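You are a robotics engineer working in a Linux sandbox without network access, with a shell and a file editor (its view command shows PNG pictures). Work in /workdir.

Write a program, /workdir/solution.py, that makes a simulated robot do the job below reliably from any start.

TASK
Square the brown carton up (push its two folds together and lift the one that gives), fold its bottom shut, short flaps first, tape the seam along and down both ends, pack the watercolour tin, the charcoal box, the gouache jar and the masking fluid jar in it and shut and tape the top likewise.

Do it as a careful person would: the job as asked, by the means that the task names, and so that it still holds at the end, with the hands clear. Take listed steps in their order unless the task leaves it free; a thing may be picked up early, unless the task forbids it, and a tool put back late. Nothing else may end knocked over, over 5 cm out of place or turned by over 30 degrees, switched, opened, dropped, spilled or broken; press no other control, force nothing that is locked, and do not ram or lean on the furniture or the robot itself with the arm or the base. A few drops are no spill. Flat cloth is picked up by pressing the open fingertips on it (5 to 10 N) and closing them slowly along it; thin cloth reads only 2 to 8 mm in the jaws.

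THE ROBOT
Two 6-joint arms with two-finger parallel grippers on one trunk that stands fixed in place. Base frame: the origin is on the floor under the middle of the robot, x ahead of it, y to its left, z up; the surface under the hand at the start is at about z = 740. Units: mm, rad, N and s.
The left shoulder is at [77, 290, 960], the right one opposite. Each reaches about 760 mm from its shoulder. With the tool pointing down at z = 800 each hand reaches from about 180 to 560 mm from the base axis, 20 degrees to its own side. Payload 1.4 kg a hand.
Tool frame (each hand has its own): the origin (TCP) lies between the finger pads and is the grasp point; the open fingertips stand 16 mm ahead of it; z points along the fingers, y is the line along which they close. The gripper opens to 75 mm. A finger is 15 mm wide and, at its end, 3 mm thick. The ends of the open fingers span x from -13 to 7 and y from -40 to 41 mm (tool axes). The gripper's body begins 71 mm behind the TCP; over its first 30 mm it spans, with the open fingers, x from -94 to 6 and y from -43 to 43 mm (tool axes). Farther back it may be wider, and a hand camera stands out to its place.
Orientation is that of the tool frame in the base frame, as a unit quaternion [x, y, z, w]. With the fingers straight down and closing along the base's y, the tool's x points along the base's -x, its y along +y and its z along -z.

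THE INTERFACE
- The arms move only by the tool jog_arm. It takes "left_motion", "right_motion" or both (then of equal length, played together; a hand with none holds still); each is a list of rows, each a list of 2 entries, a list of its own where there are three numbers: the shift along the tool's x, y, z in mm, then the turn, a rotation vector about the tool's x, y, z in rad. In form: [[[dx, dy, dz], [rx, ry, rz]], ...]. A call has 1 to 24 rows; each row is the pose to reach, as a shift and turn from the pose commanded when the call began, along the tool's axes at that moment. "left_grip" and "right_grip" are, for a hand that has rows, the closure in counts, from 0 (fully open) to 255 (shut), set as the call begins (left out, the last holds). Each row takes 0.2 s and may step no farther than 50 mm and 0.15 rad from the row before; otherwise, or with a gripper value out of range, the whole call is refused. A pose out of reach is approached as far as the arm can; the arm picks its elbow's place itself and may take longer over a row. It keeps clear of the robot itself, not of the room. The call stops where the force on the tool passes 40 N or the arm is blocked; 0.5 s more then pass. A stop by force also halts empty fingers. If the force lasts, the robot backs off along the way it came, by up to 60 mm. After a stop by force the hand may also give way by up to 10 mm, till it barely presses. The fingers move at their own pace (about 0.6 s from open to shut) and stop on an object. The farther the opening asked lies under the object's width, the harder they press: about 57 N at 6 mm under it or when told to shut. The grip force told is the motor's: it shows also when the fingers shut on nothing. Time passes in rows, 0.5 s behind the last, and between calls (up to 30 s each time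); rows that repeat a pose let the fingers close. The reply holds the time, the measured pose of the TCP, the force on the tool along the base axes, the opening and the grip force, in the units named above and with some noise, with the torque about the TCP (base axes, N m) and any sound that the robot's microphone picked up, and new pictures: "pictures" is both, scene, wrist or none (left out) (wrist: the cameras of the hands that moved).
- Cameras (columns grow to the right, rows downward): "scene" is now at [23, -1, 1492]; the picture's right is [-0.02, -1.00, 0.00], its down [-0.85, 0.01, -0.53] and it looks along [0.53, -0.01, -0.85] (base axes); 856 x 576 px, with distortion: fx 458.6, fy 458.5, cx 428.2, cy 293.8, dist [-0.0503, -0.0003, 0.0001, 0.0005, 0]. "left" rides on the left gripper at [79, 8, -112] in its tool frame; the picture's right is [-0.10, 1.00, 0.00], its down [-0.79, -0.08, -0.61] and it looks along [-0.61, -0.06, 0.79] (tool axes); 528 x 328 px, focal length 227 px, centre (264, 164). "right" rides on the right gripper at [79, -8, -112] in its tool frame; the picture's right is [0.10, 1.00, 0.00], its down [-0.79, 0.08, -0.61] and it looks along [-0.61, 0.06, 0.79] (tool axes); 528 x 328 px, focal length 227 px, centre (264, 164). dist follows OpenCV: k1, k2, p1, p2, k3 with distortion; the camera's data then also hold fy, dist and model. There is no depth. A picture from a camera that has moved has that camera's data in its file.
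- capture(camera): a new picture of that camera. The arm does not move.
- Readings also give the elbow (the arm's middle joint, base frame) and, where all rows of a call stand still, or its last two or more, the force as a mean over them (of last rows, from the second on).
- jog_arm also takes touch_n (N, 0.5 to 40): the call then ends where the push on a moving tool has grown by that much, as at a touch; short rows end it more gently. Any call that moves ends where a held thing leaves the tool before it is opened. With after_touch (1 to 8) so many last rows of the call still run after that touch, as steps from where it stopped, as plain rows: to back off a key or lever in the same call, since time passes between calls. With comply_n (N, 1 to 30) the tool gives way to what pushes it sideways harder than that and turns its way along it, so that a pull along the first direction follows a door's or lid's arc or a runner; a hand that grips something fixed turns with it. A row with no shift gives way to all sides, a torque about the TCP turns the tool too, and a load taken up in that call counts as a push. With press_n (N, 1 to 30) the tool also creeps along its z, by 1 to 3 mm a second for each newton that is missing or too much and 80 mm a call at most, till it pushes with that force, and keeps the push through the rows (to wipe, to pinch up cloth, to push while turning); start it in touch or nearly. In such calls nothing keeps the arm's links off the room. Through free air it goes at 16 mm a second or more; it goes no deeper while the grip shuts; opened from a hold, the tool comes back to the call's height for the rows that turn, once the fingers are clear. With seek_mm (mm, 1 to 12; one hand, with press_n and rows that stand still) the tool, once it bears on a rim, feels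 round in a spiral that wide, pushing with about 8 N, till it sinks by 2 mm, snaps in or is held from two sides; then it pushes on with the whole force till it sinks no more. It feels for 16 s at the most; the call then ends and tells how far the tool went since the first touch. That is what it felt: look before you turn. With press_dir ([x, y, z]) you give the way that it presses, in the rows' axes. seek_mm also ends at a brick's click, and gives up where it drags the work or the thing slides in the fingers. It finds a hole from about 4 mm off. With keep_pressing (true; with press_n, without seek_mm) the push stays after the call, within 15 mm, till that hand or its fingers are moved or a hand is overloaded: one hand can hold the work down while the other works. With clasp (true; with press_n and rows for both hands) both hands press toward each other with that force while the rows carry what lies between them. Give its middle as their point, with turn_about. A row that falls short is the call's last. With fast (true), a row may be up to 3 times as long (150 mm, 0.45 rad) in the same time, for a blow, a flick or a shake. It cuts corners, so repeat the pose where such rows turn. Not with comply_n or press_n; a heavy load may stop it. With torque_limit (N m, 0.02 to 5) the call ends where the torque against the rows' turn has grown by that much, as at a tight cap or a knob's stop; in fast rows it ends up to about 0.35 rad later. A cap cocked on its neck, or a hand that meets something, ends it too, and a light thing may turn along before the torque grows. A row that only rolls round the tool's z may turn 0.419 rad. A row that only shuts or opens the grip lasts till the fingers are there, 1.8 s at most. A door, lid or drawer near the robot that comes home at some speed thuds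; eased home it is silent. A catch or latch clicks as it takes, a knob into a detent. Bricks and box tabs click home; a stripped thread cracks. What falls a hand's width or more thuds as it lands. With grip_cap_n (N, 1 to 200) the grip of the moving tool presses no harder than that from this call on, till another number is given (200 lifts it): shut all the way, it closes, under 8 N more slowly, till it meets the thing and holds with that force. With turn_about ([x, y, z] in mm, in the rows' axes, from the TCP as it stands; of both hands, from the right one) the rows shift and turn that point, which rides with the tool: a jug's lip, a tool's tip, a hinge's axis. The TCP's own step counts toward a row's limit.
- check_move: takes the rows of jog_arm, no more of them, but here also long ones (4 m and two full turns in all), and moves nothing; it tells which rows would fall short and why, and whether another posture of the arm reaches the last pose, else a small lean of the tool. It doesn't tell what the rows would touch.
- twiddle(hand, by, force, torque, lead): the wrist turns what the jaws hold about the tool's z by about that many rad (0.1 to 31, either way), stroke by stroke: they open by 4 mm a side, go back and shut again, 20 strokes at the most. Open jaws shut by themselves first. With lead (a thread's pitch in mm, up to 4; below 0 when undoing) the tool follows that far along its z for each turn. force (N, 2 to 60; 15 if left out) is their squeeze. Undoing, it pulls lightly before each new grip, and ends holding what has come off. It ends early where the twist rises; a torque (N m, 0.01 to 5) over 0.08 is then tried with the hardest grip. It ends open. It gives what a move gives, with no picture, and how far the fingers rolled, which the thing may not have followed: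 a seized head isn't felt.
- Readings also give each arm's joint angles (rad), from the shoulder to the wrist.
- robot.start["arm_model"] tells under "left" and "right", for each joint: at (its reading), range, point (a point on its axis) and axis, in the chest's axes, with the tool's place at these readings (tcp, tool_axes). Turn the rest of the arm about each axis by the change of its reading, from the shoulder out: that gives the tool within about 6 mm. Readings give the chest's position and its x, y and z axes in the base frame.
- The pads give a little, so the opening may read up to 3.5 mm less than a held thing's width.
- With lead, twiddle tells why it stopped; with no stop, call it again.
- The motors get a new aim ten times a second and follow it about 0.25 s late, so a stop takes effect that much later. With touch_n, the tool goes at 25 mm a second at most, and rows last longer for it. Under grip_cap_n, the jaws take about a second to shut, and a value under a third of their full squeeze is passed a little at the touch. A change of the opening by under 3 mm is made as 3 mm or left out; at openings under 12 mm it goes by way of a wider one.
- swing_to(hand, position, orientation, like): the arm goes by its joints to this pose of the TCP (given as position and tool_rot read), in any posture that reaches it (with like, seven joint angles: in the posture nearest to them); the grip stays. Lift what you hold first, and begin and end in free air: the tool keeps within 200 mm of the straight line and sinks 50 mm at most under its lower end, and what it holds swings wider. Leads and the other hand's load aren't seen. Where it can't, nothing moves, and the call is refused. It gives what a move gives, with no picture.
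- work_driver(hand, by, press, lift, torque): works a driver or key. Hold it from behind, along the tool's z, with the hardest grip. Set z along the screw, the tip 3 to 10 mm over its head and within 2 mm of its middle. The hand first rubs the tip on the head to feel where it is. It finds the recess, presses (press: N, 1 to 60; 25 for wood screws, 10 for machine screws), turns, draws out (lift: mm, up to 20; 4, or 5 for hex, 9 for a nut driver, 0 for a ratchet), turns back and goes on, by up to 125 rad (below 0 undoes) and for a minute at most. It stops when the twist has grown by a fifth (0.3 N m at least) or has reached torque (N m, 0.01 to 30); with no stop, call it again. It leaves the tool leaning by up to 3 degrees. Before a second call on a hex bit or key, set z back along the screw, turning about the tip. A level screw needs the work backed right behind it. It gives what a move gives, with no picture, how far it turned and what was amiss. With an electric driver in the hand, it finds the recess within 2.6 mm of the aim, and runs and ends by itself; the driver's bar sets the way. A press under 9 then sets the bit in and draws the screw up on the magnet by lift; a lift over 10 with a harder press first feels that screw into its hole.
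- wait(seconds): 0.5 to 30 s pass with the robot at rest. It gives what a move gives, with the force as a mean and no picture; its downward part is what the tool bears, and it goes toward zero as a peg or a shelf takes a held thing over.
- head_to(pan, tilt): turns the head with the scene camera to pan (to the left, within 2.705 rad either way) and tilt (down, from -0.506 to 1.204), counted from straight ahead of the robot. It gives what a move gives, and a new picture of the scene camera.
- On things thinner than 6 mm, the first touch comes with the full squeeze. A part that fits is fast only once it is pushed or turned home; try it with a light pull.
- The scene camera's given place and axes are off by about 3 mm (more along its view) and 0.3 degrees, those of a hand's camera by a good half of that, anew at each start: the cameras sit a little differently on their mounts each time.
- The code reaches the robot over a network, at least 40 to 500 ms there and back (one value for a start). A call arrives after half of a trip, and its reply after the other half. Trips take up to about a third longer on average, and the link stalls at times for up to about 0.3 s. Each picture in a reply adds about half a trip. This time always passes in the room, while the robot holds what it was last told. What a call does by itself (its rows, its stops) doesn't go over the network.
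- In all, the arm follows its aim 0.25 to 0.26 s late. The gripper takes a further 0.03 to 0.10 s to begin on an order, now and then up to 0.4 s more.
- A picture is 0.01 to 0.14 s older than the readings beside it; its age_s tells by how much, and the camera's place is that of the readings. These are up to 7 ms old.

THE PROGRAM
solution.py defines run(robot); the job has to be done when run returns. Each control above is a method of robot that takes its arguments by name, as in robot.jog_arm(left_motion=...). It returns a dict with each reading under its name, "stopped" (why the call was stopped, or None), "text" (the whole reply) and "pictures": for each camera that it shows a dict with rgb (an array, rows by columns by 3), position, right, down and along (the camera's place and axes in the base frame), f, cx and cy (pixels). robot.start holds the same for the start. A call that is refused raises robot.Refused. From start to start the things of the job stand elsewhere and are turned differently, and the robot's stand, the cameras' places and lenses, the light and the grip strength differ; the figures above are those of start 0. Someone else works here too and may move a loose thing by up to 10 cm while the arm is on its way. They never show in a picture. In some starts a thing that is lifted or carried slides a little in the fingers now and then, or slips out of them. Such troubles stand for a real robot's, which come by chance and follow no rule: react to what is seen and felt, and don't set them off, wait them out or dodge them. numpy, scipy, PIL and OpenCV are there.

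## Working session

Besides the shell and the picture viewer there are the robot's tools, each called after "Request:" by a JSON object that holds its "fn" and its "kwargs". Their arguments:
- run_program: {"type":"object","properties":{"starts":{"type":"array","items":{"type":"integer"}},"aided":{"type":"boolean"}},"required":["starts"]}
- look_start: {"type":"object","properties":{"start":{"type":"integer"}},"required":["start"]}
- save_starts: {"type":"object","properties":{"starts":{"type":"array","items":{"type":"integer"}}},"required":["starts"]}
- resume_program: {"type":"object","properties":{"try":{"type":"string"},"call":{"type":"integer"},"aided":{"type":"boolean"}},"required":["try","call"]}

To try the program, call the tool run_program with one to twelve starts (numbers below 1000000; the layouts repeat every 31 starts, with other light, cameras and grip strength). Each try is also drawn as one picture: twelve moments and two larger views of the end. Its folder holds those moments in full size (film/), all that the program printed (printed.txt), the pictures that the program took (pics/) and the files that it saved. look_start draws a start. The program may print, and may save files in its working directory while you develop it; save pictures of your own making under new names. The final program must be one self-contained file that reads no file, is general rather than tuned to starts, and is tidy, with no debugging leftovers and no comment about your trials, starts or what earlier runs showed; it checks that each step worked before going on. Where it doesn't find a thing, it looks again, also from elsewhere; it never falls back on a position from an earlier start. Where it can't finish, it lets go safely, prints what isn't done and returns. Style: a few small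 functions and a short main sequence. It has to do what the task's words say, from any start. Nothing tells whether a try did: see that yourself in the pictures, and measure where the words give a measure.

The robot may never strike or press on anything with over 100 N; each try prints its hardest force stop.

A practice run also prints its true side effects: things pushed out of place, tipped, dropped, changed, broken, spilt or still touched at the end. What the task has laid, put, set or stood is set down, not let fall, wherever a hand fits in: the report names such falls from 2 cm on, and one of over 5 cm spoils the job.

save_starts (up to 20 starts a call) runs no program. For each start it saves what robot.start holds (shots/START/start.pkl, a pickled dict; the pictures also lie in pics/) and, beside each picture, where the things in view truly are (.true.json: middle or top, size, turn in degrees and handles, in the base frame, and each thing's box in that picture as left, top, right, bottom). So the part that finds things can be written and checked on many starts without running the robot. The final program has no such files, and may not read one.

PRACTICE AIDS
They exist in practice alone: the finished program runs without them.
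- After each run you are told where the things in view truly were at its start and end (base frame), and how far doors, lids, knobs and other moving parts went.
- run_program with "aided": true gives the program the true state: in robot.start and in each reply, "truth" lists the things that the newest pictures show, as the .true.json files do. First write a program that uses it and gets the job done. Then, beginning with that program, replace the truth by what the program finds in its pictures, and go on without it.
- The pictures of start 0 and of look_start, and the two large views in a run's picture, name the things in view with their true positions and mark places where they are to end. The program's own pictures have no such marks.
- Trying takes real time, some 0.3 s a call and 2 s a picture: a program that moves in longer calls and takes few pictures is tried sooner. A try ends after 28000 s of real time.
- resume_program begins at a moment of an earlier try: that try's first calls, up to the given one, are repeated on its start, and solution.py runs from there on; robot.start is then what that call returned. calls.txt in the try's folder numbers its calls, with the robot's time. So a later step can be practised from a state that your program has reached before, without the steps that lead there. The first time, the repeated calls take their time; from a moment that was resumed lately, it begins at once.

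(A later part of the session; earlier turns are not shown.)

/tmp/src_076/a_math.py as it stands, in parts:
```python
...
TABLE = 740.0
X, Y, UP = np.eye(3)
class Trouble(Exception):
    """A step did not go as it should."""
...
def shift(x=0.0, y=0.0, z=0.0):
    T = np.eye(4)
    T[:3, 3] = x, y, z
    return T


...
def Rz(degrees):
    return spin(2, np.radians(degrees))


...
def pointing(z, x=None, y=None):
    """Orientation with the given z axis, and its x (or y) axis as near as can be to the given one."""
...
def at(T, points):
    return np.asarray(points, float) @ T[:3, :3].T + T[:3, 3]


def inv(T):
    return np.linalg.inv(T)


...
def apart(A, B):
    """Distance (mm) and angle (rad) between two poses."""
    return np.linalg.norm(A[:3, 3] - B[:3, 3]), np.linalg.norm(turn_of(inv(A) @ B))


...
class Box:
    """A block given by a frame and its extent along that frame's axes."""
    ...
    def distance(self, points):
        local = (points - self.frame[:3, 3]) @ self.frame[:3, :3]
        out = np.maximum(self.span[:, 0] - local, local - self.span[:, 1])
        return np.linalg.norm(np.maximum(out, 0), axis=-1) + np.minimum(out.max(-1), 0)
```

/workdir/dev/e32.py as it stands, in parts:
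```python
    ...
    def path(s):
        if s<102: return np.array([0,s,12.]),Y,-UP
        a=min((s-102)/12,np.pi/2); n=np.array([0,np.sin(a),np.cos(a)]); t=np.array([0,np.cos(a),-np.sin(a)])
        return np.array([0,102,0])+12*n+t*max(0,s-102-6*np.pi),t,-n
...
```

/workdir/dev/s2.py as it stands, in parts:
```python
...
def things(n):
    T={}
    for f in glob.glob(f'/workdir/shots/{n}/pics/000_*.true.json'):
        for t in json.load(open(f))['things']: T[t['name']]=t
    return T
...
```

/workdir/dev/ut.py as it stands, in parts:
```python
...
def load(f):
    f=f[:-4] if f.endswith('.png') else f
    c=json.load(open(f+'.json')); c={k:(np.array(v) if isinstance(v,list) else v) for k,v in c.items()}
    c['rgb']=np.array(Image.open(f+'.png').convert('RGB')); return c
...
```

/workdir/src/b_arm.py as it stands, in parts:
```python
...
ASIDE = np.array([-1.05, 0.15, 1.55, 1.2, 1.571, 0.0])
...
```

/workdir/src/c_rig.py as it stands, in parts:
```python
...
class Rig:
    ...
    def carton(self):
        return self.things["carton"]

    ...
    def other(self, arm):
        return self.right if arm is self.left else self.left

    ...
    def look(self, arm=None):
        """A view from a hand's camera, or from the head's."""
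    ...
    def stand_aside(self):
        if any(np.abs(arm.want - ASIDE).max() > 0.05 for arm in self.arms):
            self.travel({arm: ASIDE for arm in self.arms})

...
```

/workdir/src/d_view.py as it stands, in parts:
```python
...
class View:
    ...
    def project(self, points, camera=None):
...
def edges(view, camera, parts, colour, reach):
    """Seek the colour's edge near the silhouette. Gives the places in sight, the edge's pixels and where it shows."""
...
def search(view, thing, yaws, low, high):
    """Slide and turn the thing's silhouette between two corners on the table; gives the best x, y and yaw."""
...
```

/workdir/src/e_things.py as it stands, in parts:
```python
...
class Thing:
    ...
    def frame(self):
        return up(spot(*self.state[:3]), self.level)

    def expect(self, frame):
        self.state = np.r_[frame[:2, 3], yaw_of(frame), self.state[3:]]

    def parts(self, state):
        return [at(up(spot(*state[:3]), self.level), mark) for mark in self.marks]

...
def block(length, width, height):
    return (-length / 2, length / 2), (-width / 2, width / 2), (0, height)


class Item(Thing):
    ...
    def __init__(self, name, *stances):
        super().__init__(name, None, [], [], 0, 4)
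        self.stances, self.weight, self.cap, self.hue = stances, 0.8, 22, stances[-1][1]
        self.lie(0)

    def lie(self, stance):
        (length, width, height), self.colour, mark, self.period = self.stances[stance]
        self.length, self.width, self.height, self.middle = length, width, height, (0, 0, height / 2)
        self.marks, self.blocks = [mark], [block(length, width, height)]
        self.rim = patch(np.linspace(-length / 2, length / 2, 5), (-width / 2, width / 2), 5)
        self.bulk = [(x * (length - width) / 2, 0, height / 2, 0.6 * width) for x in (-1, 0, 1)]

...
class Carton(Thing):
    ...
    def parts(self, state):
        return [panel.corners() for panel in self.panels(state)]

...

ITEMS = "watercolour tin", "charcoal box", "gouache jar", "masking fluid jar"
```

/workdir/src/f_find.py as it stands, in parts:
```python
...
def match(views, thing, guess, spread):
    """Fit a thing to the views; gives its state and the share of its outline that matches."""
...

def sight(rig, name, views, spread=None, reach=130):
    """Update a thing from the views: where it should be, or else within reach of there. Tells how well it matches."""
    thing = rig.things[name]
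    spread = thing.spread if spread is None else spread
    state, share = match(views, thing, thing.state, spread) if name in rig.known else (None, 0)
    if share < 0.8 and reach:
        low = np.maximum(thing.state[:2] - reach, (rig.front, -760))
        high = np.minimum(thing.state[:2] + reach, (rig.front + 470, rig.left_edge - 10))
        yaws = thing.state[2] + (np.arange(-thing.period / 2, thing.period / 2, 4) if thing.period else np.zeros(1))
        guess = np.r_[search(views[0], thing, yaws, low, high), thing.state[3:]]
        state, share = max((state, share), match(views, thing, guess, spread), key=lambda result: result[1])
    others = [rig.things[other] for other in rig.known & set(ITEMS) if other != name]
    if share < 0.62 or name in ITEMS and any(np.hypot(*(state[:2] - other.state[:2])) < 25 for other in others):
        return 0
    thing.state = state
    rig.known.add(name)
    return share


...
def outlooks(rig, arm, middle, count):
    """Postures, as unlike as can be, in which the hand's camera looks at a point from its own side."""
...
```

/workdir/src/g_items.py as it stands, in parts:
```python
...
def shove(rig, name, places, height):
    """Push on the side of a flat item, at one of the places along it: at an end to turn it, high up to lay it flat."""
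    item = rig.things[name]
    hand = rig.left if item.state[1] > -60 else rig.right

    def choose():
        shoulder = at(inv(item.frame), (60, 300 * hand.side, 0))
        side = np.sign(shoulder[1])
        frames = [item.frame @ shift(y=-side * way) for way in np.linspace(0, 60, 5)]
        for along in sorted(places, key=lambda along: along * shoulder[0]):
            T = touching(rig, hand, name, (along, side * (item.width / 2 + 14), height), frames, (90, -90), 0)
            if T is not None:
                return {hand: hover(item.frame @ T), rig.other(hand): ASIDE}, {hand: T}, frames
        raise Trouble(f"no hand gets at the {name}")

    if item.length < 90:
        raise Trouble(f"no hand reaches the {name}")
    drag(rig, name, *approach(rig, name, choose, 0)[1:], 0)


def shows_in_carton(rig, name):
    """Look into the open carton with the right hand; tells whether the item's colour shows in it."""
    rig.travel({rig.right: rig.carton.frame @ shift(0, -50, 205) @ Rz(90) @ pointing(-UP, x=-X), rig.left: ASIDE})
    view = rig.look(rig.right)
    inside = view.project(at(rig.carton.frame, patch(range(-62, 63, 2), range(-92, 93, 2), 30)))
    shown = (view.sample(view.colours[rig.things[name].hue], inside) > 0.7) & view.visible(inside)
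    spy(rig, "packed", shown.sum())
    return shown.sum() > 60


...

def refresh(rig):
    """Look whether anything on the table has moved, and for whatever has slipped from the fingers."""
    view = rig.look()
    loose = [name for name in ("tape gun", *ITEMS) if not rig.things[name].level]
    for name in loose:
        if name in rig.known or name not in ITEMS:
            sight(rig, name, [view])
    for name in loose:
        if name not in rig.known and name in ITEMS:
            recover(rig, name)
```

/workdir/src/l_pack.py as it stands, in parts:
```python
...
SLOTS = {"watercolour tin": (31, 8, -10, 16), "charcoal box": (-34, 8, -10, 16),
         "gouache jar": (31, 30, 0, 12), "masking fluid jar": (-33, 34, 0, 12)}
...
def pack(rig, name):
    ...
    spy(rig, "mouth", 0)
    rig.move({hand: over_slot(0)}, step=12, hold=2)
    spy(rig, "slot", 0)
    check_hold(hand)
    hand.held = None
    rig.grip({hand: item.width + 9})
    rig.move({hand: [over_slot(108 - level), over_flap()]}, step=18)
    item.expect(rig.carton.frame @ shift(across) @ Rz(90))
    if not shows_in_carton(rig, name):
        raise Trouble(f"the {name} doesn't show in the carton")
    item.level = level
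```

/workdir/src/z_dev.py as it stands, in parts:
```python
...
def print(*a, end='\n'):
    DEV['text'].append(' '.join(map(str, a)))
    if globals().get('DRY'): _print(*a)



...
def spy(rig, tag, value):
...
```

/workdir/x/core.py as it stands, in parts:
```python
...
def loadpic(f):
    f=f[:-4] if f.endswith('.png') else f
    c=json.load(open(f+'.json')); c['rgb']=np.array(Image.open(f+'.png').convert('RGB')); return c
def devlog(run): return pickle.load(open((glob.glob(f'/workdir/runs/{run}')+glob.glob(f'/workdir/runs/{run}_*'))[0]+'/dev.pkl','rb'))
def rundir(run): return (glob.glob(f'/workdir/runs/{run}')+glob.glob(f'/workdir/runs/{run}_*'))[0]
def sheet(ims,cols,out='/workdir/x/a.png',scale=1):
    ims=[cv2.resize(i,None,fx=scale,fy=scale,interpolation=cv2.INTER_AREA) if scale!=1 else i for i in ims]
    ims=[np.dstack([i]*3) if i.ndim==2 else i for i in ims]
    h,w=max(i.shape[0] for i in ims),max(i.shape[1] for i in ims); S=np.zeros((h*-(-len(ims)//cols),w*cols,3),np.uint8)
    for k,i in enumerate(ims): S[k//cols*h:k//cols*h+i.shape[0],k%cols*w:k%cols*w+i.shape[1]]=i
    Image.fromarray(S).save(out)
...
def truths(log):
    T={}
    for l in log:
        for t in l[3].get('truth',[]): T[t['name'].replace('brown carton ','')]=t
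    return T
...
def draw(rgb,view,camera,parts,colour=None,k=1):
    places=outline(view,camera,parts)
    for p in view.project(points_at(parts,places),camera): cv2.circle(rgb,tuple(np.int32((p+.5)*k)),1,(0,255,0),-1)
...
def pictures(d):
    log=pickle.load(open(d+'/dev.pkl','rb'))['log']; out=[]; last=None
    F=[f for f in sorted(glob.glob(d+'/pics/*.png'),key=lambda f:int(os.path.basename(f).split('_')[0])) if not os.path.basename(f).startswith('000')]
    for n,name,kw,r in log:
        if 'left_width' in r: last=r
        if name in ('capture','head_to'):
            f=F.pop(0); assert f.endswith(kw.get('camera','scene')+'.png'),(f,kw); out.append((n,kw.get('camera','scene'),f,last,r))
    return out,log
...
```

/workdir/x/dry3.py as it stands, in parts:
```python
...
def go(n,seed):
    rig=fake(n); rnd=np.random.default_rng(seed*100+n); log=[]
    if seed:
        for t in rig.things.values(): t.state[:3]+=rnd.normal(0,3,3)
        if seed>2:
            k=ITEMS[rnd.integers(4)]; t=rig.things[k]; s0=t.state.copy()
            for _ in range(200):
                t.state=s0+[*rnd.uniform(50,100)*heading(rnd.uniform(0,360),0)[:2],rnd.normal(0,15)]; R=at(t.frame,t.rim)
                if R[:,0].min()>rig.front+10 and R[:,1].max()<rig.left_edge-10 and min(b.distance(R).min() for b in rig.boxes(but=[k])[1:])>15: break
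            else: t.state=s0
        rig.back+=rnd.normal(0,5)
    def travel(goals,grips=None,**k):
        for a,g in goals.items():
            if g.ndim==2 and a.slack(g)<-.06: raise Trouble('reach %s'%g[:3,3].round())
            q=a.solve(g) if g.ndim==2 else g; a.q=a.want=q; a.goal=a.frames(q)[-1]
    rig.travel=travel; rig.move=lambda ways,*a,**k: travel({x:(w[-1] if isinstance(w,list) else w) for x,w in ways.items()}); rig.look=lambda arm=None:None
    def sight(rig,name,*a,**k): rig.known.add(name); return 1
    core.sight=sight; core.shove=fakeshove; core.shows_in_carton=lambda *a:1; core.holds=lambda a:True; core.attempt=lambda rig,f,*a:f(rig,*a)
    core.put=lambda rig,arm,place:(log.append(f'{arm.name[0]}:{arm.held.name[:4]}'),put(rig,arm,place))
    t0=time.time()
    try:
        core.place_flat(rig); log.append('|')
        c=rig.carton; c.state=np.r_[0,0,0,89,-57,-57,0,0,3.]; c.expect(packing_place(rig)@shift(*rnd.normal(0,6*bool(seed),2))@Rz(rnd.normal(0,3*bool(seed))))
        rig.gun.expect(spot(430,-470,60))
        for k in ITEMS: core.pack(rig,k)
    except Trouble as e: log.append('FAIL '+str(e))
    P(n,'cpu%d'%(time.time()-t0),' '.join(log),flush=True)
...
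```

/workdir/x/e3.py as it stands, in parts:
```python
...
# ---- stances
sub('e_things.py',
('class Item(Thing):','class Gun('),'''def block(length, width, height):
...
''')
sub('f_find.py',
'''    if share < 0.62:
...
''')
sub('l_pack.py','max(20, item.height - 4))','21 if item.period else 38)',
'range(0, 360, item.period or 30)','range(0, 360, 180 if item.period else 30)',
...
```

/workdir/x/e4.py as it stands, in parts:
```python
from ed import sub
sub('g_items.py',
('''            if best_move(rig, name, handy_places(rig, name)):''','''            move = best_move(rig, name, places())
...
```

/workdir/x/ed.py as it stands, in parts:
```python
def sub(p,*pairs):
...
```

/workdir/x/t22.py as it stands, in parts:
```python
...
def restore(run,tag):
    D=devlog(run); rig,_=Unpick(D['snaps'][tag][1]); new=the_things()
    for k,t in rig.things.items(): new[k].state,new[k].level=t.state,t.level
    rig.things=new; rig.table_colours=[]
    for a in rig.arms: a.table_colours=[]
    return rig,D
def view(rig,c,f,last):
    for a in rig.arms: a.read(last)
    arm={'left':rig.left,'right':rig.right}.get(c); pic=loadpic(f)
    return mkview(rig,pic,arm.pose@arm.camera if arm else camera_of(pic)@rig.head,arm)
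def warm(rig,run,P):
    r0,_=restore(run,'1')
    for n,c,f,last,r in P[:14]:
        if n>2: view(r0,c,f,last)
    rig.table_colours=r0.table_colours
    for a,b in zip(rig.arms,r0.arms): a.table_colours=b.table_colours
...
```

View /workdir/x/a.png

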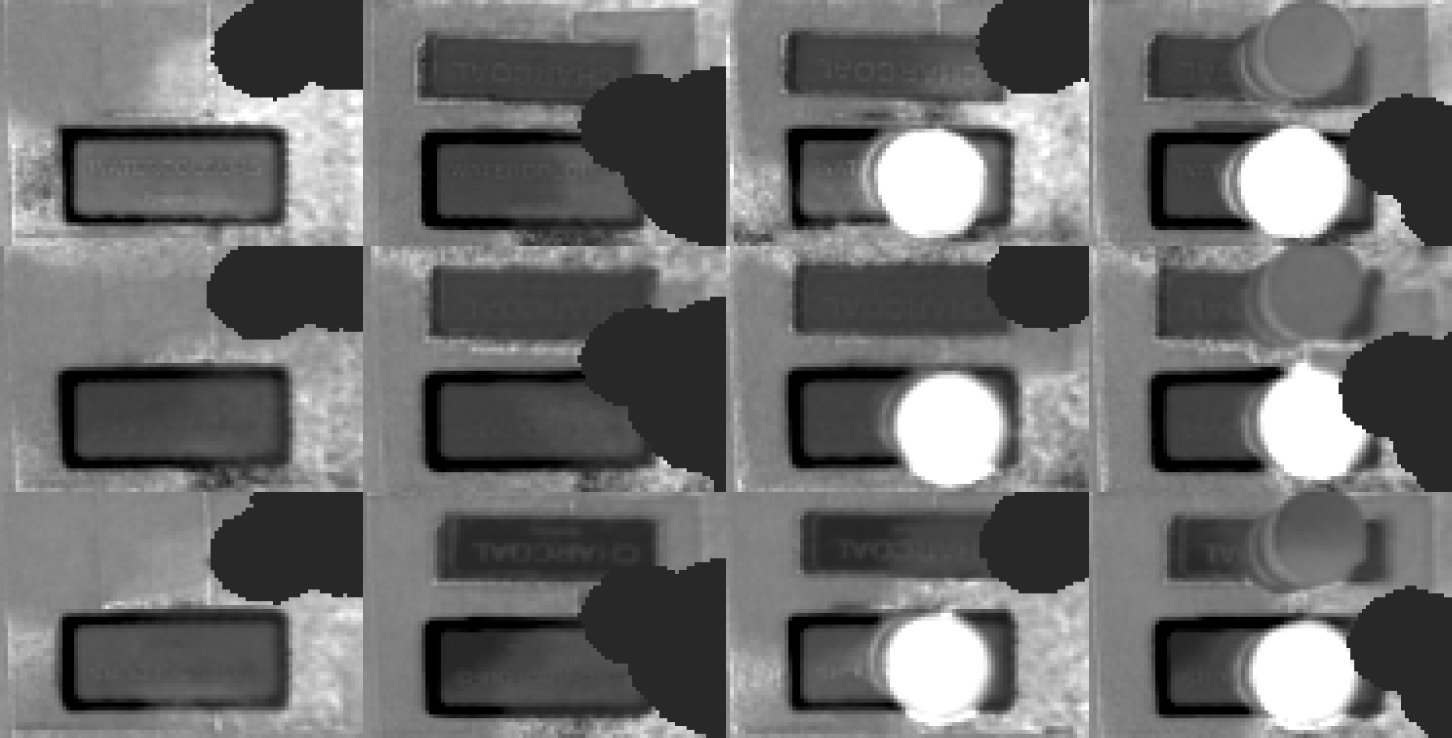

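```bash
cd /workdir/x; cat > t24.py <<'E'
from t22 import *
import glob
for run in sorted(os.path.basename(d) for d in glob.glob('/workdir/runs/07[46]_*')):
    D=devlog(run)
    if '12' not in D['snaps']: continue
    rig,D=restore(run,'12'); P,log=pictures(rundir(run)); warm(rig,run,P)
    for k in range(11,15):
        if str(k+1) not in D['snaps']: continue
        a,b=D['snaps'][str(k)][0],D['snaps'][str(k+1)][0]
        Q=[p for p in P if a<p[0]<=b and p[1]=='right']
        if not Q: continue
        n,c,f,last,r=Q[-1]
        v=view(rig,c,f,last); o=[]
        for name in ITEMS:
            it=rig.things[name]; across,it.level,*_=SLOTS[name]; it.expect(rig.carton.frame@shift(across)@Rz(90))
            s0=it.state.copy()
            st,sh=match([v],it,it.state,it.spread)
            rig.known.discard(name); s2=sight(rig,name,[v],reach=80); rig.known.discard(name)
            o.append('%.2f(%d) %.2f(%d)'%(sh,np.hypot(*(st-s0)[:2]),s2,np.hypot(*(it.state-s0)[:2])))
        print(run,k,b-n,' | '.join(o))
E
python3 t24.py
cat > t25.py <<'E'
from t22 import *
run='076_start8'; rig,D=restore(run,'11'); P,log=pictures(rundir(run)); warm(rig,run,P)
ims=[]
for n,c,f,last,r in P:
    if n in (415,424,427):
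        v=view(rig,c,f,last); p=v.project(np.array([596,38,765.])).astype(int); print(n,c,p)
        x,y=max(p[0]-70,0),max(p[1]-70,0)
        cr=lambda a:a[y:y+140,x:x+140]
        ims+=[cr(loadpic(f)['rgb']),cr(np.uint8(v.colours['blue']*255)),cr(np.uint8(np.clip(v.colours['warm']*128+128,0,255))),cr(np.uint8(v.colours['black']*255))]
sheet(ims,4,scale=2.2)
E
rm -f a.png; python3 t25.py
```

```text
074_start0 11 1 0.82(2) 0.82(2) | 1.00(3) 1.00(3) | 0.00(0) 0.00(0) | 0.00(0) 0.00(0)
074_start0 12 1 0.68(2) 0.70(2) | 1.00(2) 1.00(2) | 1.00(12) 1.00(12) | 0.00(0) 0.00(0)
074_start0 13 1 0.64(0) 0.67(0) | 0.70(3) 0.70(3) | 1.00(8) 1.00(8) | 0.80(4) 0.80(4)
074_start0 14 8 0.36(3) 0.00(0) | 0.65(4) 0.00(0) | 0.86(7) 0.86(7) | 0.81(3) 0.81(3)
074_start11 11 1 0.82(4) 0.79(4) | 1.00(7) 1.00(7) | 0.00(0) 0.00(0) | 0.00(0) 0.00(0)
074_start11 12 1 0.54(4) 0.00(0) | 1.00(6) 1.00(6) | 1.00(5) 1.00(5) | 0.00(0) 0.00(0)
074_start11 13 1 0.78(4) 0.78(4) | 0.73(7) 0.73(7) | 0.94(4) 0.94(4) | 0.90(3) 0.90(3)
074_start11 14 8 0.20(8) 0.00(0) | 0.52(2) 0.00(0) | 0.99(2) 0.99(2) | 0.96(3) 0.96(3)
076_start19 11 0 0.72(5) 0.72(5) | 0.15(11) 0.00(0) | 0.00(0) 0.00(0) | 0.00(0) 0.00(0)
076_start19 12 0 0.85(4) 0.85(4) | 1.00(1) 1.00(1) | 0.00(0) 0.00(0) | 0.07(6) 0.00(0)
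076_start19 13 0 0.51(5) 0.00(0) | 1.00(2) 1.00(2) | 0.85(6) 0.85(6) | 0.00(0) 0.00(0)
076_start19 14 0 0.69(2) 0.69(2) | 0.70(2) 0.70(2) | 0.76(4) 0.76(4) | 0.70(1) 0.70(1)
076_start22 11 7 0.59(10) 0.00(0) | 0.33(9) 0.00(0) | 0.00(0) 0.00(0) | 0.00(0) 0.00(0)
076_start22 12 0 0.73(1) 0.76(1) | 1.00(3) 1.00(3) | 0.00(0) 0.00(0) | 0.00(0) 0.00(0)
076_start22 13 0 0.67(3) 0.67(3) | 1.00(2) 1.00(2) | 0.75(8) 0.75(8) | 0.00(0) 0.00(0)
076_start22 14 0 0.65(1) 0.65(1) | 0.64(4) 0.64(4) | 0.83(1) 0.83(1) | 0.85(2) 0.85(2)
076_start3 11 0 0.90(4) 0.87(4) | 0.19(12) 0.67(56) | 0.00(0) 0.00(0) | 0.00(0) 0.00(0)
076_start3 12 0 0.82(3) 0.82(3) | 1.00(10) 1.00(10) | 0.00(0) 0.00(0) | 0.00(0) 0.00(0)
076_start3 13 0 0.62(3) 0.00(0) | 1.00(8) 0.97(8) | 0.95(8) 0.95(8) | 0.16(6) 0.00(0)
076_start3 14 0 0.67(2) 0.69(2) | 0.79(9) 0.79(9) | 0.90(5) 0.90(5) | 0.95(3) 0.95(3)
415 scene [382 250]
424 left [189 171]
427 left [297  67]
```

View /workdir/x/a.png

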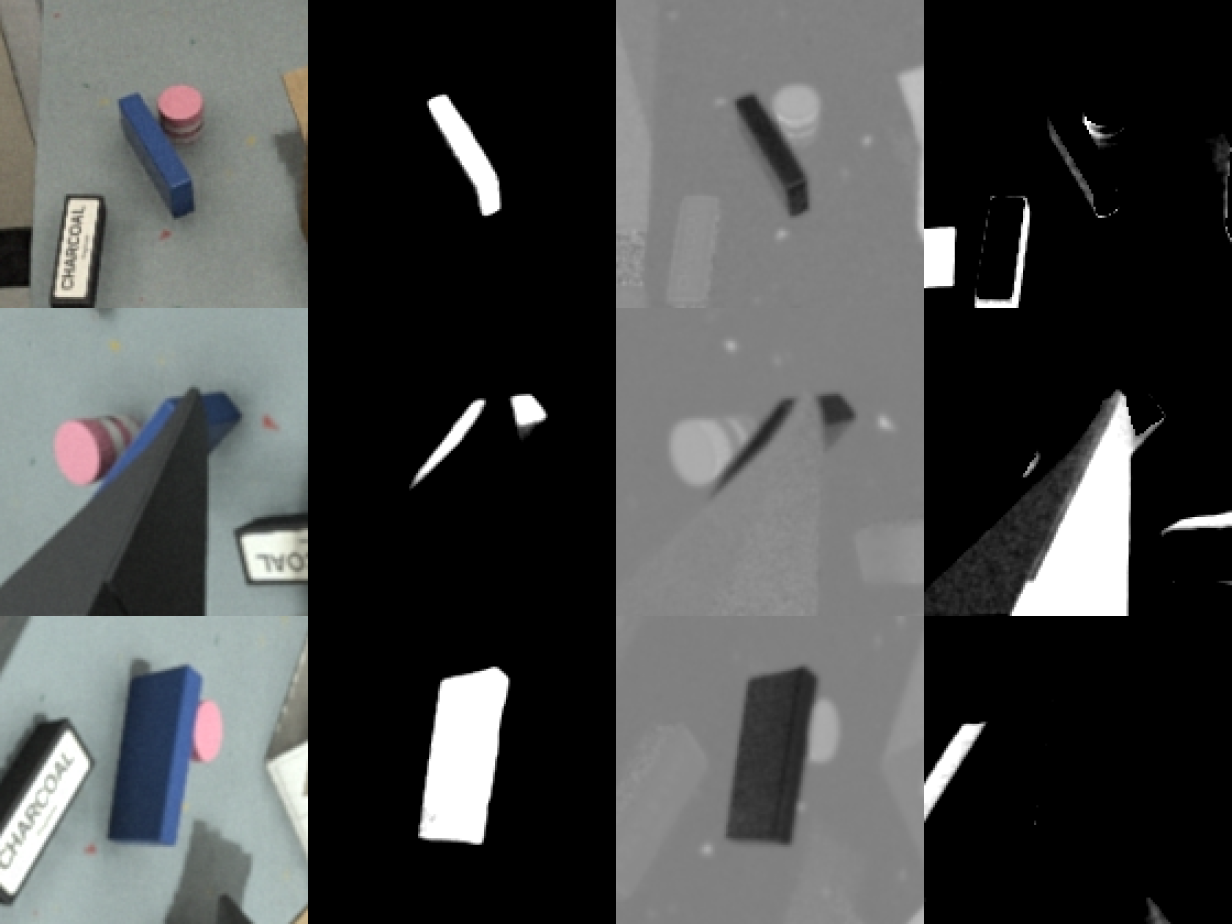

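```bash
cd /workdir/x; cat > t25.py <<'E'
from t22 import *
run='076_start8'; rig,D=restore(run,'11'); P,log=pictures(rundir(run)); warm(rig,run,P)
print({k:t.state[:3] for k,t in rig.things.items()},rig.known,rig.left_edge,rig.front)
V={n:view(rig,c,f,last) for n,c,f,last,r in P if n in (415,424,427)}
it=rig.things[ITEMS[0]]
for s in range(3):
    it.lie(s); it.state[:2]=509,18
    g=search(V[415],it,np.arange(-90,90,4),(300,-200),(750,rig.left_edge-10)); print(s,g,match([V[415]],it,g,it.spread),match(list(V.values()),it,g,it.spread))
T=truths([l for l in log if l[0]<=427]); print(T['watercolour tin'],T['masking fluid jar'])
for run in ('074_start0','074_start11','076_start3','076_start19','076_start22'):
    rig,D=restore(run,'12'); P,log=pictures(rundir(run)); warm(rig,run,P)
    for k in range(11,15):
        k-=run<'075'
        a,b=D['snaps'][str(k)][0],D['snaps'][str(k+1)][0]
        n,c,f,last,r=[p for p in P if a<p[0]<=b and p[1]=='right'][-1]
        v=view(rig,c,f,last); o=[]; v.colours['cool']=-v.colours['warm']/0.35
        for name in ITEMS[:2]:
            it=rig.things[name]; it.lie(1); it.colour='cool'; across,it.level,*_=SLOTS[name]; it.expect(rig.carton.frame@shift(across)@Rz(90))
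            s0=it.state.copy()
            st,sh=match([v],it,it.state,it.spread)
            o.append('%.2f(%d)'%(sh,np.hypot(*(st-s0)[:2])))
        print(run,k,b-n,' | '.join(o))
E
python3 t25.py
```

```text
{'carton': array([ 451.3, -183. ,  -74. ]), 'tape gun': array([ 454.8, -514.6,   49.6]), 'watercolour tin': array([652.1, 101.3,   5. ]), 'charcoal box': array([526.1, 108.2, -10.3]), 'gouache jar': array([402.5, 119.3,   0. ]), 'masking fluid jar': array([642.,  28.,   0.])} {'carton', 'tape gun', 'masking fluid jar', 'charcoal box', 'gouache jar', 'watercolour tin'} 152.0 352.0
0 (np.float64(504.0), np.float64(116.0), np.int64(-6)) (array([505.5, 114.8,  -6. ]), np.float64(0.5769230769230769)) (array([504.3, 104.9,  -6.1]), np.float64(0.504950495049505))
1 (np.float64(614.0), np.float64(54.0), np.int64(22)) (array([613.8,  53.8,  23.4]), np.float64(0.42857142857142855)) (array([607.8,  23.8,  23.3]), np.float64(0.42391304347826086))
2 (np.float64(598.0), np.float64(40.0), np.int64(22)) (array([600.8,  38.7,  20.1]), np.float64(0.5357142857142857)) (array([600.8,  39.8,  21.1]), np.float64(0.46987951807228917))
{'name': 'watercolour tin', 'centre': [596.0, 38.0, 765.0], 'size': [50.0, 115.0, 22.0], 'yaw': -157.0, 'tilt': 90, 'foot_top_z': [740.0, 790.0]} {'name': 'masking fluid jar', 'centre': [643.0, 13.0, 761.0], 'size': [41.0, 41.0, 42.0], 'yaw': -4.0, 'tilt': 0, 'foot_top_z': [740.0, 782.0]}
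074_start0 10 1 0.84(3) | 0.06(1)
074_start0 11 1 0.92(4) | 0.85(2)
074_start0 12 1 0.70(4) | 1.00(1)
074_start0 13 1 0.69(3) | 0.84(2)
074_start11 10 1 0.76(1) | 0.12(12)
074_start11 11 1 0.95(0) | 0.85(4)
074_start11 12 1 0.67(2) | 0.97(4)
074_start11 13 1 0.70(1) | 0.59(3)
076_start3 11 0 0.84(3) | 0.36(15)
076_start3 12 0 0.94(1) | 0.49(3)
076_start3 13 0 0.62(2) | 0.89(5)
076_start3 14 0 0.68(1) | 0.55(4)
076_start19 11 0 0.98(5) | 0.19(15)
076_start19 12 0 1.00(4) | 0.85(1)
076_start19 13 0 0.89(6) | 1.00(2)
076_start19 14 0 0.76(4) | 0.64(1)
076_start22 11 7 0.86(7) | 0.07(7)
076_start22 12 0 0.97(4) | 0.53(6)
076_start22 13 0 0.89(6) | 0.88(6)
076_start22 14 0 0.86(6) | 0.39(8)
```

```bash
cd /workdir/x; cat > t25.py <<'E'
from t22 import *
run='076_start8'; rig,D=restore(run,'11'); P,log=pictures(rundir(run)); warm(rig,run,P)
V={n:(view(rig,c,f,last),f) for n,c,f,last,r in P if n in (415,424,427)}
it=rig.things[ITEMS[0]]; it.lie(2); st,sh=match([v for v,f in V.values()],it,(598,40,22),it.spread); ims=[]
for v,f in V.values():
    im=cv2.resize(loadpic(f)['rgb'],None,fx=4,fy=4); parts=it.parts(st); pl,found,good=edges(v,v.camera,parts,it.colour,3)
    draw(im,v,v.camera,parts,k=4)
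    for p,g in zip(found,good): cv2.circle(im,tuple(np.int32((p+.5)*4)),2,(255,255,0) if g else (255,0,0),-1)
    p=v.project(np.array([596,38,765.])).astype(int)*4; x,y=max(p[0]-260,0),max(p[1]-260,0); ims.append(im[y:y+520,x:x+520])
sheet(ims,3)
E
rm -f a.png; python3 t25.py
```

```text
(no output)
```

View /workdir/x/a.png

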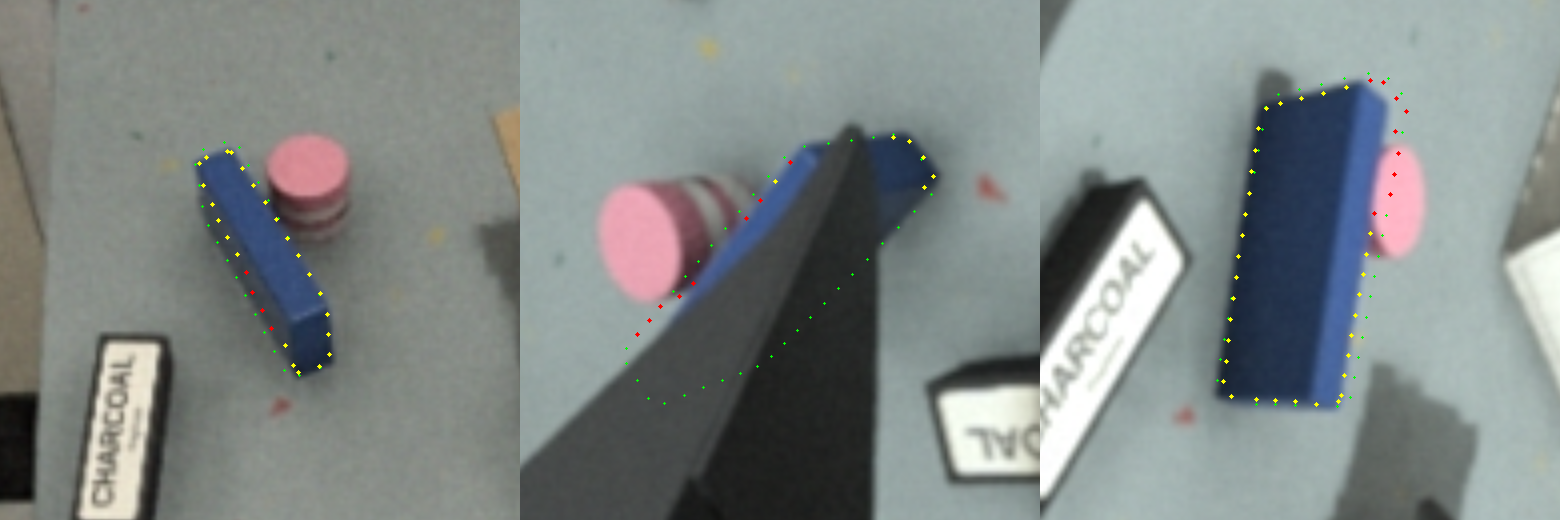

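```bash
cd /workdir/runs; grep -l "left the tool" 0[67]*/log.txt 0[67]*/printed.txt 0[67]*/calls.txt 2>/dev/null; grep -H "left the tool\|isn't in the fingers" 06[3-9]*/log.txt 07*/log.txt | cut -c1-220; ls -d 06[3-9]* 07* | wc -l; cd ../x; cat > t26.py <<'E'
from core import *
for d in sorted(glob.glob('/workdir/runs/06[4-9]*')+glob.glob('/workdir/runs/07*')):
    try: D=pickle.load(open(d+'/dev.pkl','rb'))
    except Exception: continue
    L=D['log']; held={'left':None,'right':None}; o=[]
    for n,name,kw,r in L:
        if 'left_width' not in r: continue
        for h in held:
            w,f=r[h+'_width'],r[h+'_grip_force']
            if kw.get(h+'_grip')==255 and 18<w<56: held[h]=(r['clock'],w,n)
            elif held[h] and h+'_grip' in kw: o.append('%d'%held[h][1]); held[h]=None
            elif held[h] and abs(w-held[h][1])>5: o.append('SLIP[w%d after %.1fs z%d #%d]'%(held[h][1],r['clock']-held[h][0],r[h+'_position'][2],n)); held[h]=None
    if o: print(os.path.basename(d),' '.join(o))
E
python3 t26.py
```

```text
074_start8/log.txt
076_start8/log.txt
064_start22/printed.txt
074_start8/log.txt:move_thing: a move ended early: stopped in row 6 (left hand): the held thing left the tool; the commanded pose is now the measured one
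076_start8/log.txt:Trouble: a move ended early: stopped in row 5 (left hand): the held thing left the tool; the commanded pose is now the measured one.
076_start8/log.txt:Trouble: the watercolour tin isn't in the fingers.
076_start8/log.txt:Trouble: the watercolour tin isn't in the fingers.
076_start8/log.txt:Trouble: the watercolour tin isn't in the fingers.
076_start8/log.txt:ERR Trouble("the watercolour tin isn't in the fingers") ['experiment:1955', 'job:1950', 'attempt:1758', 'pack:1695', 'approach:869', 'choose:1679', 'move_thing:1116', 'pick:1070', 'check_hold:1057']
61
064_start0 49
064_start20 33 38 49 43
064_start22 32 SLIP[w49 after 3.8s z861 #46]
064_start26 49
064_start5 49 43 38
064_start8 32 49
067_start0 33 49
067_start12 42 49
067_start19 43 49
067_start5 49 43 39
067_start8 33 42 49
068_start1 49
068_start12 42 49
068_start19 43 49
069_start1 49
069_start12 42 49
069_start5 49 42 39
069_start8 33 42 49
071_start0 33 49 43 21 21
071_start1 49
071_start12 42 49 21 49
071_start19 43 49 21 21
071_start5 49 42 39 21 21 49 49 34 34 42 38
071_start8 33 43
074_start0 33 49 43 21 21 49 49 33 32 42 43 38 39 21 21 21
074_start11 33 42 21 50 49 49 49 32 32 43 43 38 37 39
074_start12 43 49
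074_start19 43 49 39 21 21 21
074_start22 32 43 49 38 21 21 21
074_start27 21 21 21
074_start3 49 38 21 21
074_start8 33 43 SLIP[w49 after 4.6s z890 #81] 49 22 21
076_start1 49 21 21 21 21
076_start11 33 43 21
076_start12 43 49
076_start14 49 33
076_start19 43 49 39 21 21 49 49 32 32 43 43 38 39 21 21
076_start22 32 43 49 37 21 21 49 49 31 31 31 43 43 39 39 21 21
076_start25 33
076_start3 49 39 21 49 49 31 31 43 43 39 21 21 21
076_start8 32 43 49 22 21 SLIP[w51 after 4.7s z826 #408] 32 32
```

```bash
cd /workdir/x; cat > t25.py <<'E'
from t22 import *
run='076_start8'; rig,D=restore(run,'11'); P,log=pictures(rundir(run)); warm(rig,run,P)
V={n:(view(rig,c,f,last),f) for n,c,f,last,r in P if 410<n<450}
it=rig.things[ITEMS[0]]
for n,(v,f) in V.items():
    o=[]
    for s in (1,2):
        it.lie(s); it.state[:]=596,38,23
        g=search(v,it,np.arange(-90,90,4),(500,-60),(700,140)); st,sh=match([v],it,g,it.spread); o+=[st,round(sh,2)]
    print(n,f[-9:],*o)
E
python3 t25.py; grep -n -i "trouble\|slip\|slide" ../runs/076_start8/*.txt | grep -v "^../runs/076_start8/log" | head; ls ../runs/076_start8
```

```text
415 scene.png [613.8  53.8  23.4] 0.43 [601.   38.6  20.1] 0.57
416 scene.png [614.   53.7  23.4] 0.43 [601.2  38.7  20.1] 0.5
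418 _left.png [653.9  65.8  23.2] 0.48 [603.1  44.2  24.4] 0.62
419 scene.png [538. -30. -78.] 0.0 [518. -28. -90.] 0.0
420 scene.png [500. -60.  86.] 0.0 [500. -60.  86.] 0.0
422 scene.png [614.1  53.8  23.4] 0.43 [601.3  38.6  20. ] 0.54
424 _left.png [579.6 -26.  -80.7] 0.08 [602.6  28.4   3.6] 0.2
427 _left.png [611.8  27.9  24.6] 0.82 [598.7  42.5  12.7] 0.51
432 right.png [607.7  46.3   2.2] 0.11 [601.3  15.4   1.5] 0.16
435 right.png [612.2  31.5  24.2] 0.53 [601.1  41.7  22.9] 1.0
437 _left.png [633.1  46.8 -14.1] 0.42 [600.2  34.6  25.7] 0.59
438 scene.png [601.   48.3  22.4] 0.65 [601.6  41.4  23.4] 0.71
439 scene.png [600.2  48.   22.5] 0.65 [601.3  41.2  23.3] 0.71
441 scene.png [614.   53.8  23.4] 0.43 [601.1  38.6  20.1] 0.5
443 _left.png [626.7  48.2  23.4] 0.57 [599.6  43.5  24.5] 0.76
446 _left.png [654.4  33.9 -31.9] 0.39 [597.8  35.5  24.6] 0.71
../runs/076_start8/printed.txt:1:ERR Trouble("the watercolour tin isn't in the fingers") ['experiment:1955', 'job:1950', 'attempt:1758', 'pack:1695', 'approach:869', 'choose:1679', 'move_thing:1116', 'pick:1070', 'check_hold:1057'] cpu 50
calls.txt
dev.pkl
film
film.png
log.txt
pics
printed.txt
solution.py
```

```bash
cd /workdir/x; cat > t25.py <<'E'
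from t22 import *
run='076_start8'; rig,D=restore(run,'11'); P,log=pictures(rundir(run)); warm(rig,run,P)
V={n:(view(rig,c,f,last),f) for n,c,f,last,r in P if n in (415,418,427,435,437,438,443,446)}
it=rig.things[ITEMS[0]]; it.lie(2); ims=[]
for n,(v,f) in V.items():
    st,sh=match([v],it,(600,40,23),it.spread)
    im=cv2.resize(loadpic(f)['rgb'],None,fx=3,fy=3); parts=it.parts(st); pl,found,good=edges(v,v.camera,parts,it.colour,3)
    draw(im,v,v.camera,parts,k=3)
    for p,g in zip(found,good): cv2.circle(im,tuple(np.int32((p+.5)*3)),2,(255,255,0) if g else (255,0,0),-1)
    p=v.project(np.array([596,38,765.])).astype(int)*3; x,y=max(p[0]-200,0),max(p[1]-200,0); ims.append(im[y:y+400,x:x+400]); print(n,st,sh)
sheet(ims,4)
E
rm -f a.png; python3 t25.py
```

```text
415 [600.9  38.6  20.1] 0.5714285714285714
418 [606.8  37.9  17.5] 0.3023255813953488
427 [598.3  42.   15. ] 0.5952380952380952
435 [600.7  41.5  23. ] 1.0
437 [600.2  34.9  25.2] 0.6071428571428571
438 [601.6  41.4  23.5] 0.7058823529411765
443 [599.7  43.6  24.6] 0.76
446 [598.   35.7  24. ] 0.68
```

View /workdir/x/a.png

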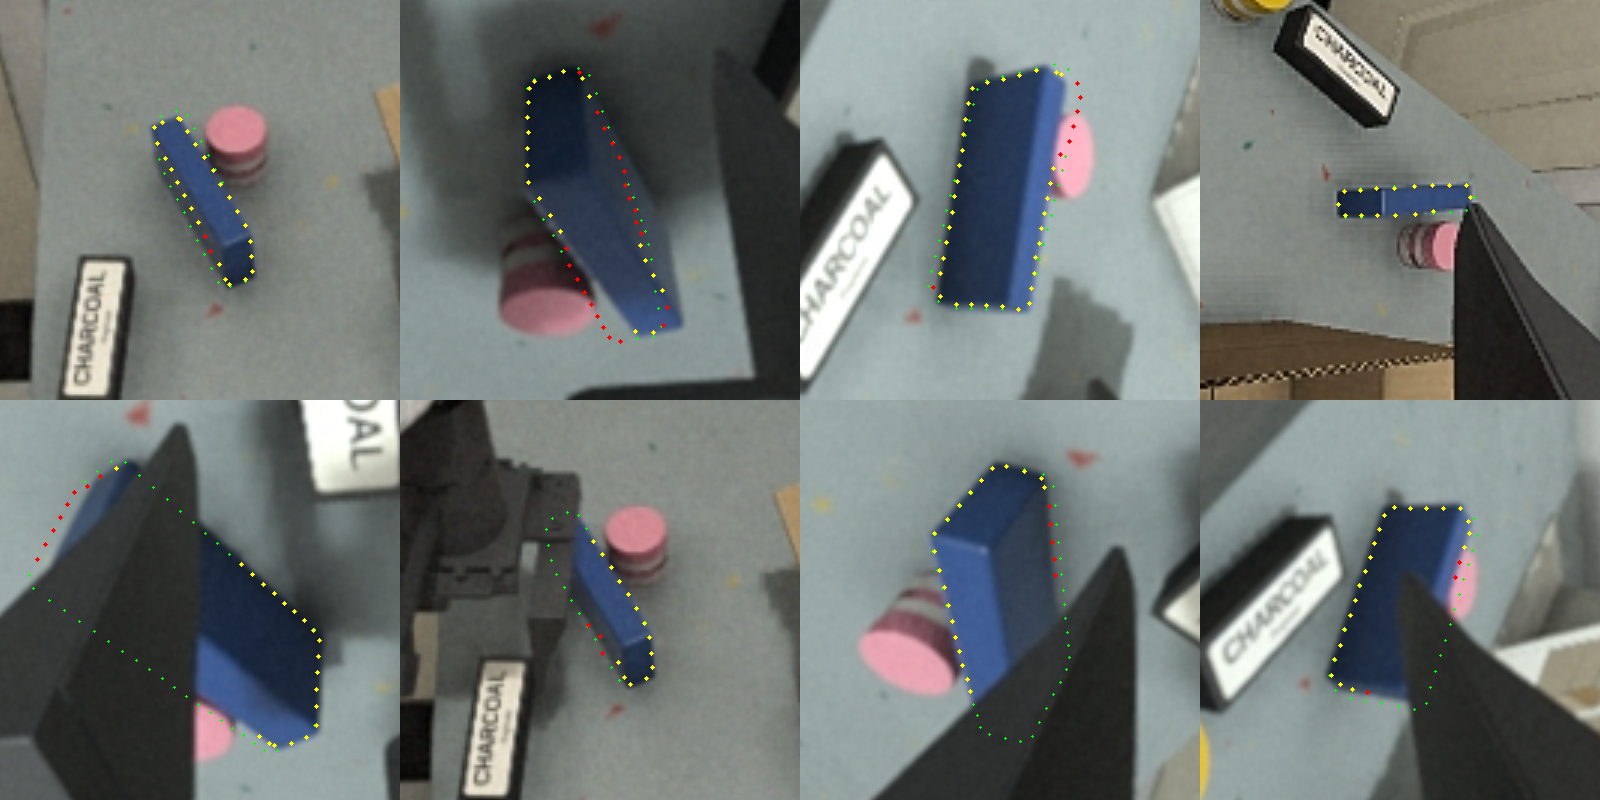

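```bash
cd /workdir/x; cat ed.py; cat > e5.py <<'E'
from ed import *
sub('f_find.py',
'def sight(rig, name, views, spread=None, reach=130):','def sight(rig, name, views, spread=None, reach=130, enough=0.62):',
'''    others = [rig.things[other] for other in rig.known & set(ITEMS) if other != name]
    if share < 0.62 or name in ITEMS and any(np.hypot(*(state[:2] - other.state[:2])) < 25 for other in others):
''','''    twins = [rig.things[other] for other in FLAT_ITEMS if name in FLAT_ITEMS and other != name
             and (other in rig.known or rig.things[other].level)]
    if share < enough or any(np.hypot(*(state[:2] - twin.state[:2])) < 25 for twin in twins):
''')
sub('e_things.py','''"gouache jar", "masking fluid jar"
''','''"gouache jar", "masking fluid jar"
FLAT_ITEMS = ITEMS[:2]
''','self.stances, self.weight, self.cap, self.hue = stances, 0.8, 22, stances[-1][1]','self.stances, self.weight, self.cap = stances, 0.8, 22')
sub('g_items.py',('def shows_in_carton','def refresh'),'''def shows_in_carton(rig, name, level):
    """Look into the open carton with the right hand. If the item shows in it, it counts as packed, at this level."""
    item, carton = rig.things[name], rig.carton
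    rig.travel({rig.right: carton.frame @ shift(0, -35, 205) @ Rz(90) @ pointing(-UP, x=-X), rig.left: ASIDE}, hold=2)
    item.level = level
    rig.known.add(name)
    share = sight(rig, name, [rig.look(rig.right)], reach=110, enough=0.45)
    rig.known.discard(name)
    spy(rig, "packed", (share, at(inv(carton.frame), item.frame[:3, 3])))
    if not share or Box(carton.frame, *block(120, 180, 100)).distance(item.frame[:3, 3]) > 0:
        item.level = 0
    return item.level > 0


def seek(rig, name, odd):
    """Look for an item from the head and from a hand. Tells whether it lies in the odd stance, not the proper one."""
    def found(reach):
        for stance, first in itertools.product((0, odd), range(len(views))):
            item.lie(stance)
            rig.known.discard(name)
            share = sight(rig, name, views[first:] + views[:first], reach=reach, enough=0.35 if stance else 0.62)
            spy(rig, "stance", (name, stance, first, share, item.state))
            if share:
                return stance
        item.lie(0)
        return None

    rig.stand_aside()
    item, views = rig.things[name], [rig.look()]
    found(300)
    hand = rig.left if item.state[1] > -120 else rig.right
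    for posture in outlooks(rig, hand, np.r_[item.state[:2], TABLE], 2):
        rig.travel({hand: posture}, hold=3)
        views.append(rig.look(hand))
    stance = found(150)
    if stance is None:
        raise Trouble(f"the {name} is lost")
    return stance == odd


def recover(rig, name):
    """Find an item that has slipped from the fingers, and lay it flat if it stands on its edge."""
    item = rig.things[name]
    if rig.carton.state[8] == 3 and apart(item.frame, rig.carton.frame)[0] < 220 and shows_in_carton(rig, name, 8):
        return
    if seek(rig, name, -1) and name in FLAT_ITEMS:
        shove(rig, name, (0, -25, 25), item.height - 7)
        seek(rig, name, 1)


''','    if item.length < 90:\n','    if name not in FLAT_ITEMS:\n')
sub('l_pack.py','''    if not shows_in_carton(rig, name):
        raise Trouble(f"the {name} doesn't show in the carton")
    item.level = level
''','''    if not shows_in_carton(rig, name, level):
        raise Trouble(f"the {name} doesn't show in the carton")
''')
E
python3 e5.py; sed -i 's/core.shows_in_carton=lambda \*a:1/core.shows_in_carton=lambda rig,n,l:setattr(rig.things[n],"level",l) or 1/' dry3.py; cat dry2.py; cat dryall.sh
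cat > t25.py <<'E'
from t22 import *
run='076_start8'; rig,D=restore(run,'11'); P,log=pictures(rundir(run)); warm(rig,run,P); core.spy=lambda r,t,v:print(t,v)
V={n:view(rig,c,f,last) for n,c,f,last,r in P if n in (415,424,427)}
L=list(V.values()); rig.look=lambda a=None:L.pop(0); rig.travel=lambda *a,**k:None
it=rig.things[ITEMS[0]]; it.state[:2]=509,18; rig.known.discard(it.name)
print(seek(rig,it.name,-1))
E
python3 t25.py
```

```text
def sub(p,*pairs):
    s=open('/workdir/src/'+p).read()
    for a,b in zip(pairs[::2],pairs[1::2]):
        if isinstance(a,tuple):
            i=s.index(a[0]); j=s.index(a[1],i+1) if a[1] else len(s); s=s[:i]+b+s[j:]
        else:
            assert s.count(a)==1,(p,a,s.count(a)); s=s.replace(a,b)
    open('/workdir/src/'+p,'w').write(s)
# kinematic dry run of the whole job on true layouts, with collision warnings: dry2.py n [n...]
import core,sys,time
from core import *
core.DRY=True; P=core._print
def fakeshove(rig,name,*a):
    shove(rig,name,*a); t=rig.things[name]; sh=at(inv(t.frame),(60,300,0)); side=np.sign(sh[1]); end=-np.sign(sh[0])
    t.expect(t.frame@shift(-end*34)@Rz(-35*side*end)@shift(end*34)); P('shove',name)
def go(n):
    rig=fake(n); st=rig.robot.start; clock=[0]; warn={}; now=['']
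    class R:
        start=st; Refused=ZeroDivisionError
        def __getattr__(s,k):
            def f(**kw):
                clock[0]+=0.2*max([len(v) for k,v in kw.items() if 'motion' in k]+[0])+.7
                for a in rig.arms:
                    if a.name+'_grip' in kw:
                        a.width=75*(1-kw[a.name+'_grip']/255); fr=sys._getframe(); names=[]
                        while fr: names.append(fr.f_code.co_name); fr=fr.f_back
                        if 'pick' in names: a.width=min((t for k,t in rig.things.items() if k!='carton'),key=lambda t:np.hypot(*(t.state[:2]-a.goal[:2,3]))).width-1
                        elif {'lead_by_flap','true_up'}&set(names) and a.width<1: a.width=3
                    a.q=a.want
                return dict(stopped=None,heard='rip, rip, rip')
            return f
    rig.robot=R(); rig.look=lambda arm=None:None
    def sight(rig,name,*a,**k): rig.known.add(name); return True
    def judge(rig,*shapes):
        fr=sys._getframe(1); k=fr.f_code.co_name; i=0
        if k in('square_up','tip_over'): i=(fr.f_locals['_']>0)==(k=='square_up')
        rig.stand_aside(); rig.carton.state=np.r_[rig.carton.state[:3],shapes[int(i)]]; return int(i)
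    core.judge=judge; core.shove=fakeshove; core.tape_shows=lambda *a:1; core.shows_in_carton=lambda rig,n:(rig.travel({rig.right: rig.carton.frame @ shift(0, -50, 205) @ Rz(90) @ pointing(-UP, x=-X), rig.left: ASIDE}),1); core.sight=sight; core.feel_table=lambda rig,poses: rig.move(poses); core.print=lambda *a,**k:None
    old=core.Arm.aim
    def aim(a,T):
        r=old(a,T); fr=sys._getframe(); names=[]
        while fr: names.append(fr.f_code.co_name); fr=fr.f_back
        where=next(k for k in names if k not in ('aim','move','relax','grip','follow','<dictcomp>','<listcomp>','roll','shear','stand_aside','first_end','seam','last_end','cover'))
        def note(k,v,lim):
            key=now[0],where,a.name[0],k
            if v<lim and v<warn.get(key,(99,))[0]: warn[key]=(round(float(v),2 if k=='slack' else None),[int(x) for x in T[:3,3]])
        note('slack',a.slack(T),0.03)
        if where!='travel':
            c,rad=a.balls(a.want); c,rad=c[3:],rad[3:]
            for k,b in zip(('trunk','pole','shL','shR','leaflet','kit'),rig.fixed[1:]): note(k,(b.distance(c)-rad).min(),5)
            for k in rig.known-{'carton'}:
                if where not in('pick','put') and not rig.things[k].level: note(k[:5],min((b.distance(c)-rad).min() for b in rig.things[k].boxes()),0)
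        return r
    core.Arm.aim=aim; t0=time.time()
    try:
        for i,(_,step,*args) in enumerate(STEPS):
            now[0]=i
            if i: step(rig,*args)
    except Trouble as e: warn['FAIL',now[0]]=str(e),[f.name for f in traceback.extract_tb(e.__traceback__)[1:]]
    core.Arm.aim=old
    P(n,'t=%d cpu %d'%(clock[0],time.time()-t0),'; '.join(' '.join(map(str,k))+' '+str(v) for k,v in warn.items()),flush=True)
for n in sys.argv[1:]: go(int(n))
cd /workdir/x; python3 dry2.py $(seq 0 2 30) > /tmp/d0 2>&1 & python3 dry2.py $(seq 1 2 30) > /tmp/d1 2>&1; wait; sort -n /tmp/d0 /tmp/d1 | sed 's/[0-9]* lay_tape r trunk ([^)]*);*//g; s/[0-9]* p[a-z]* r kit ([^)]*);*//g' | cut -c1-330
stance ('watercolour tin', 0, 0, 0, array([509.,  18.,   5.]))
stance ('watercolour tin', -1, 0, np.float64(0.5357142857142857), array([600.8,  38.7,  20.2]))
stance ('watercolour tin', 0, 0, 0, array([600.8,  38.7,  20.2]))
stance ('watercolour tin', 0, 1, 0, array([600.8,  38.7,  20.2]))
stance ('watercolour tin', 0, 2, 0, array([600.8,  38.7,  20.2]))
stance ('watercolour tin', -1, 0, np.float64(0.46987951807228917), array([600.7,  39.8,  21.1]))
True
```

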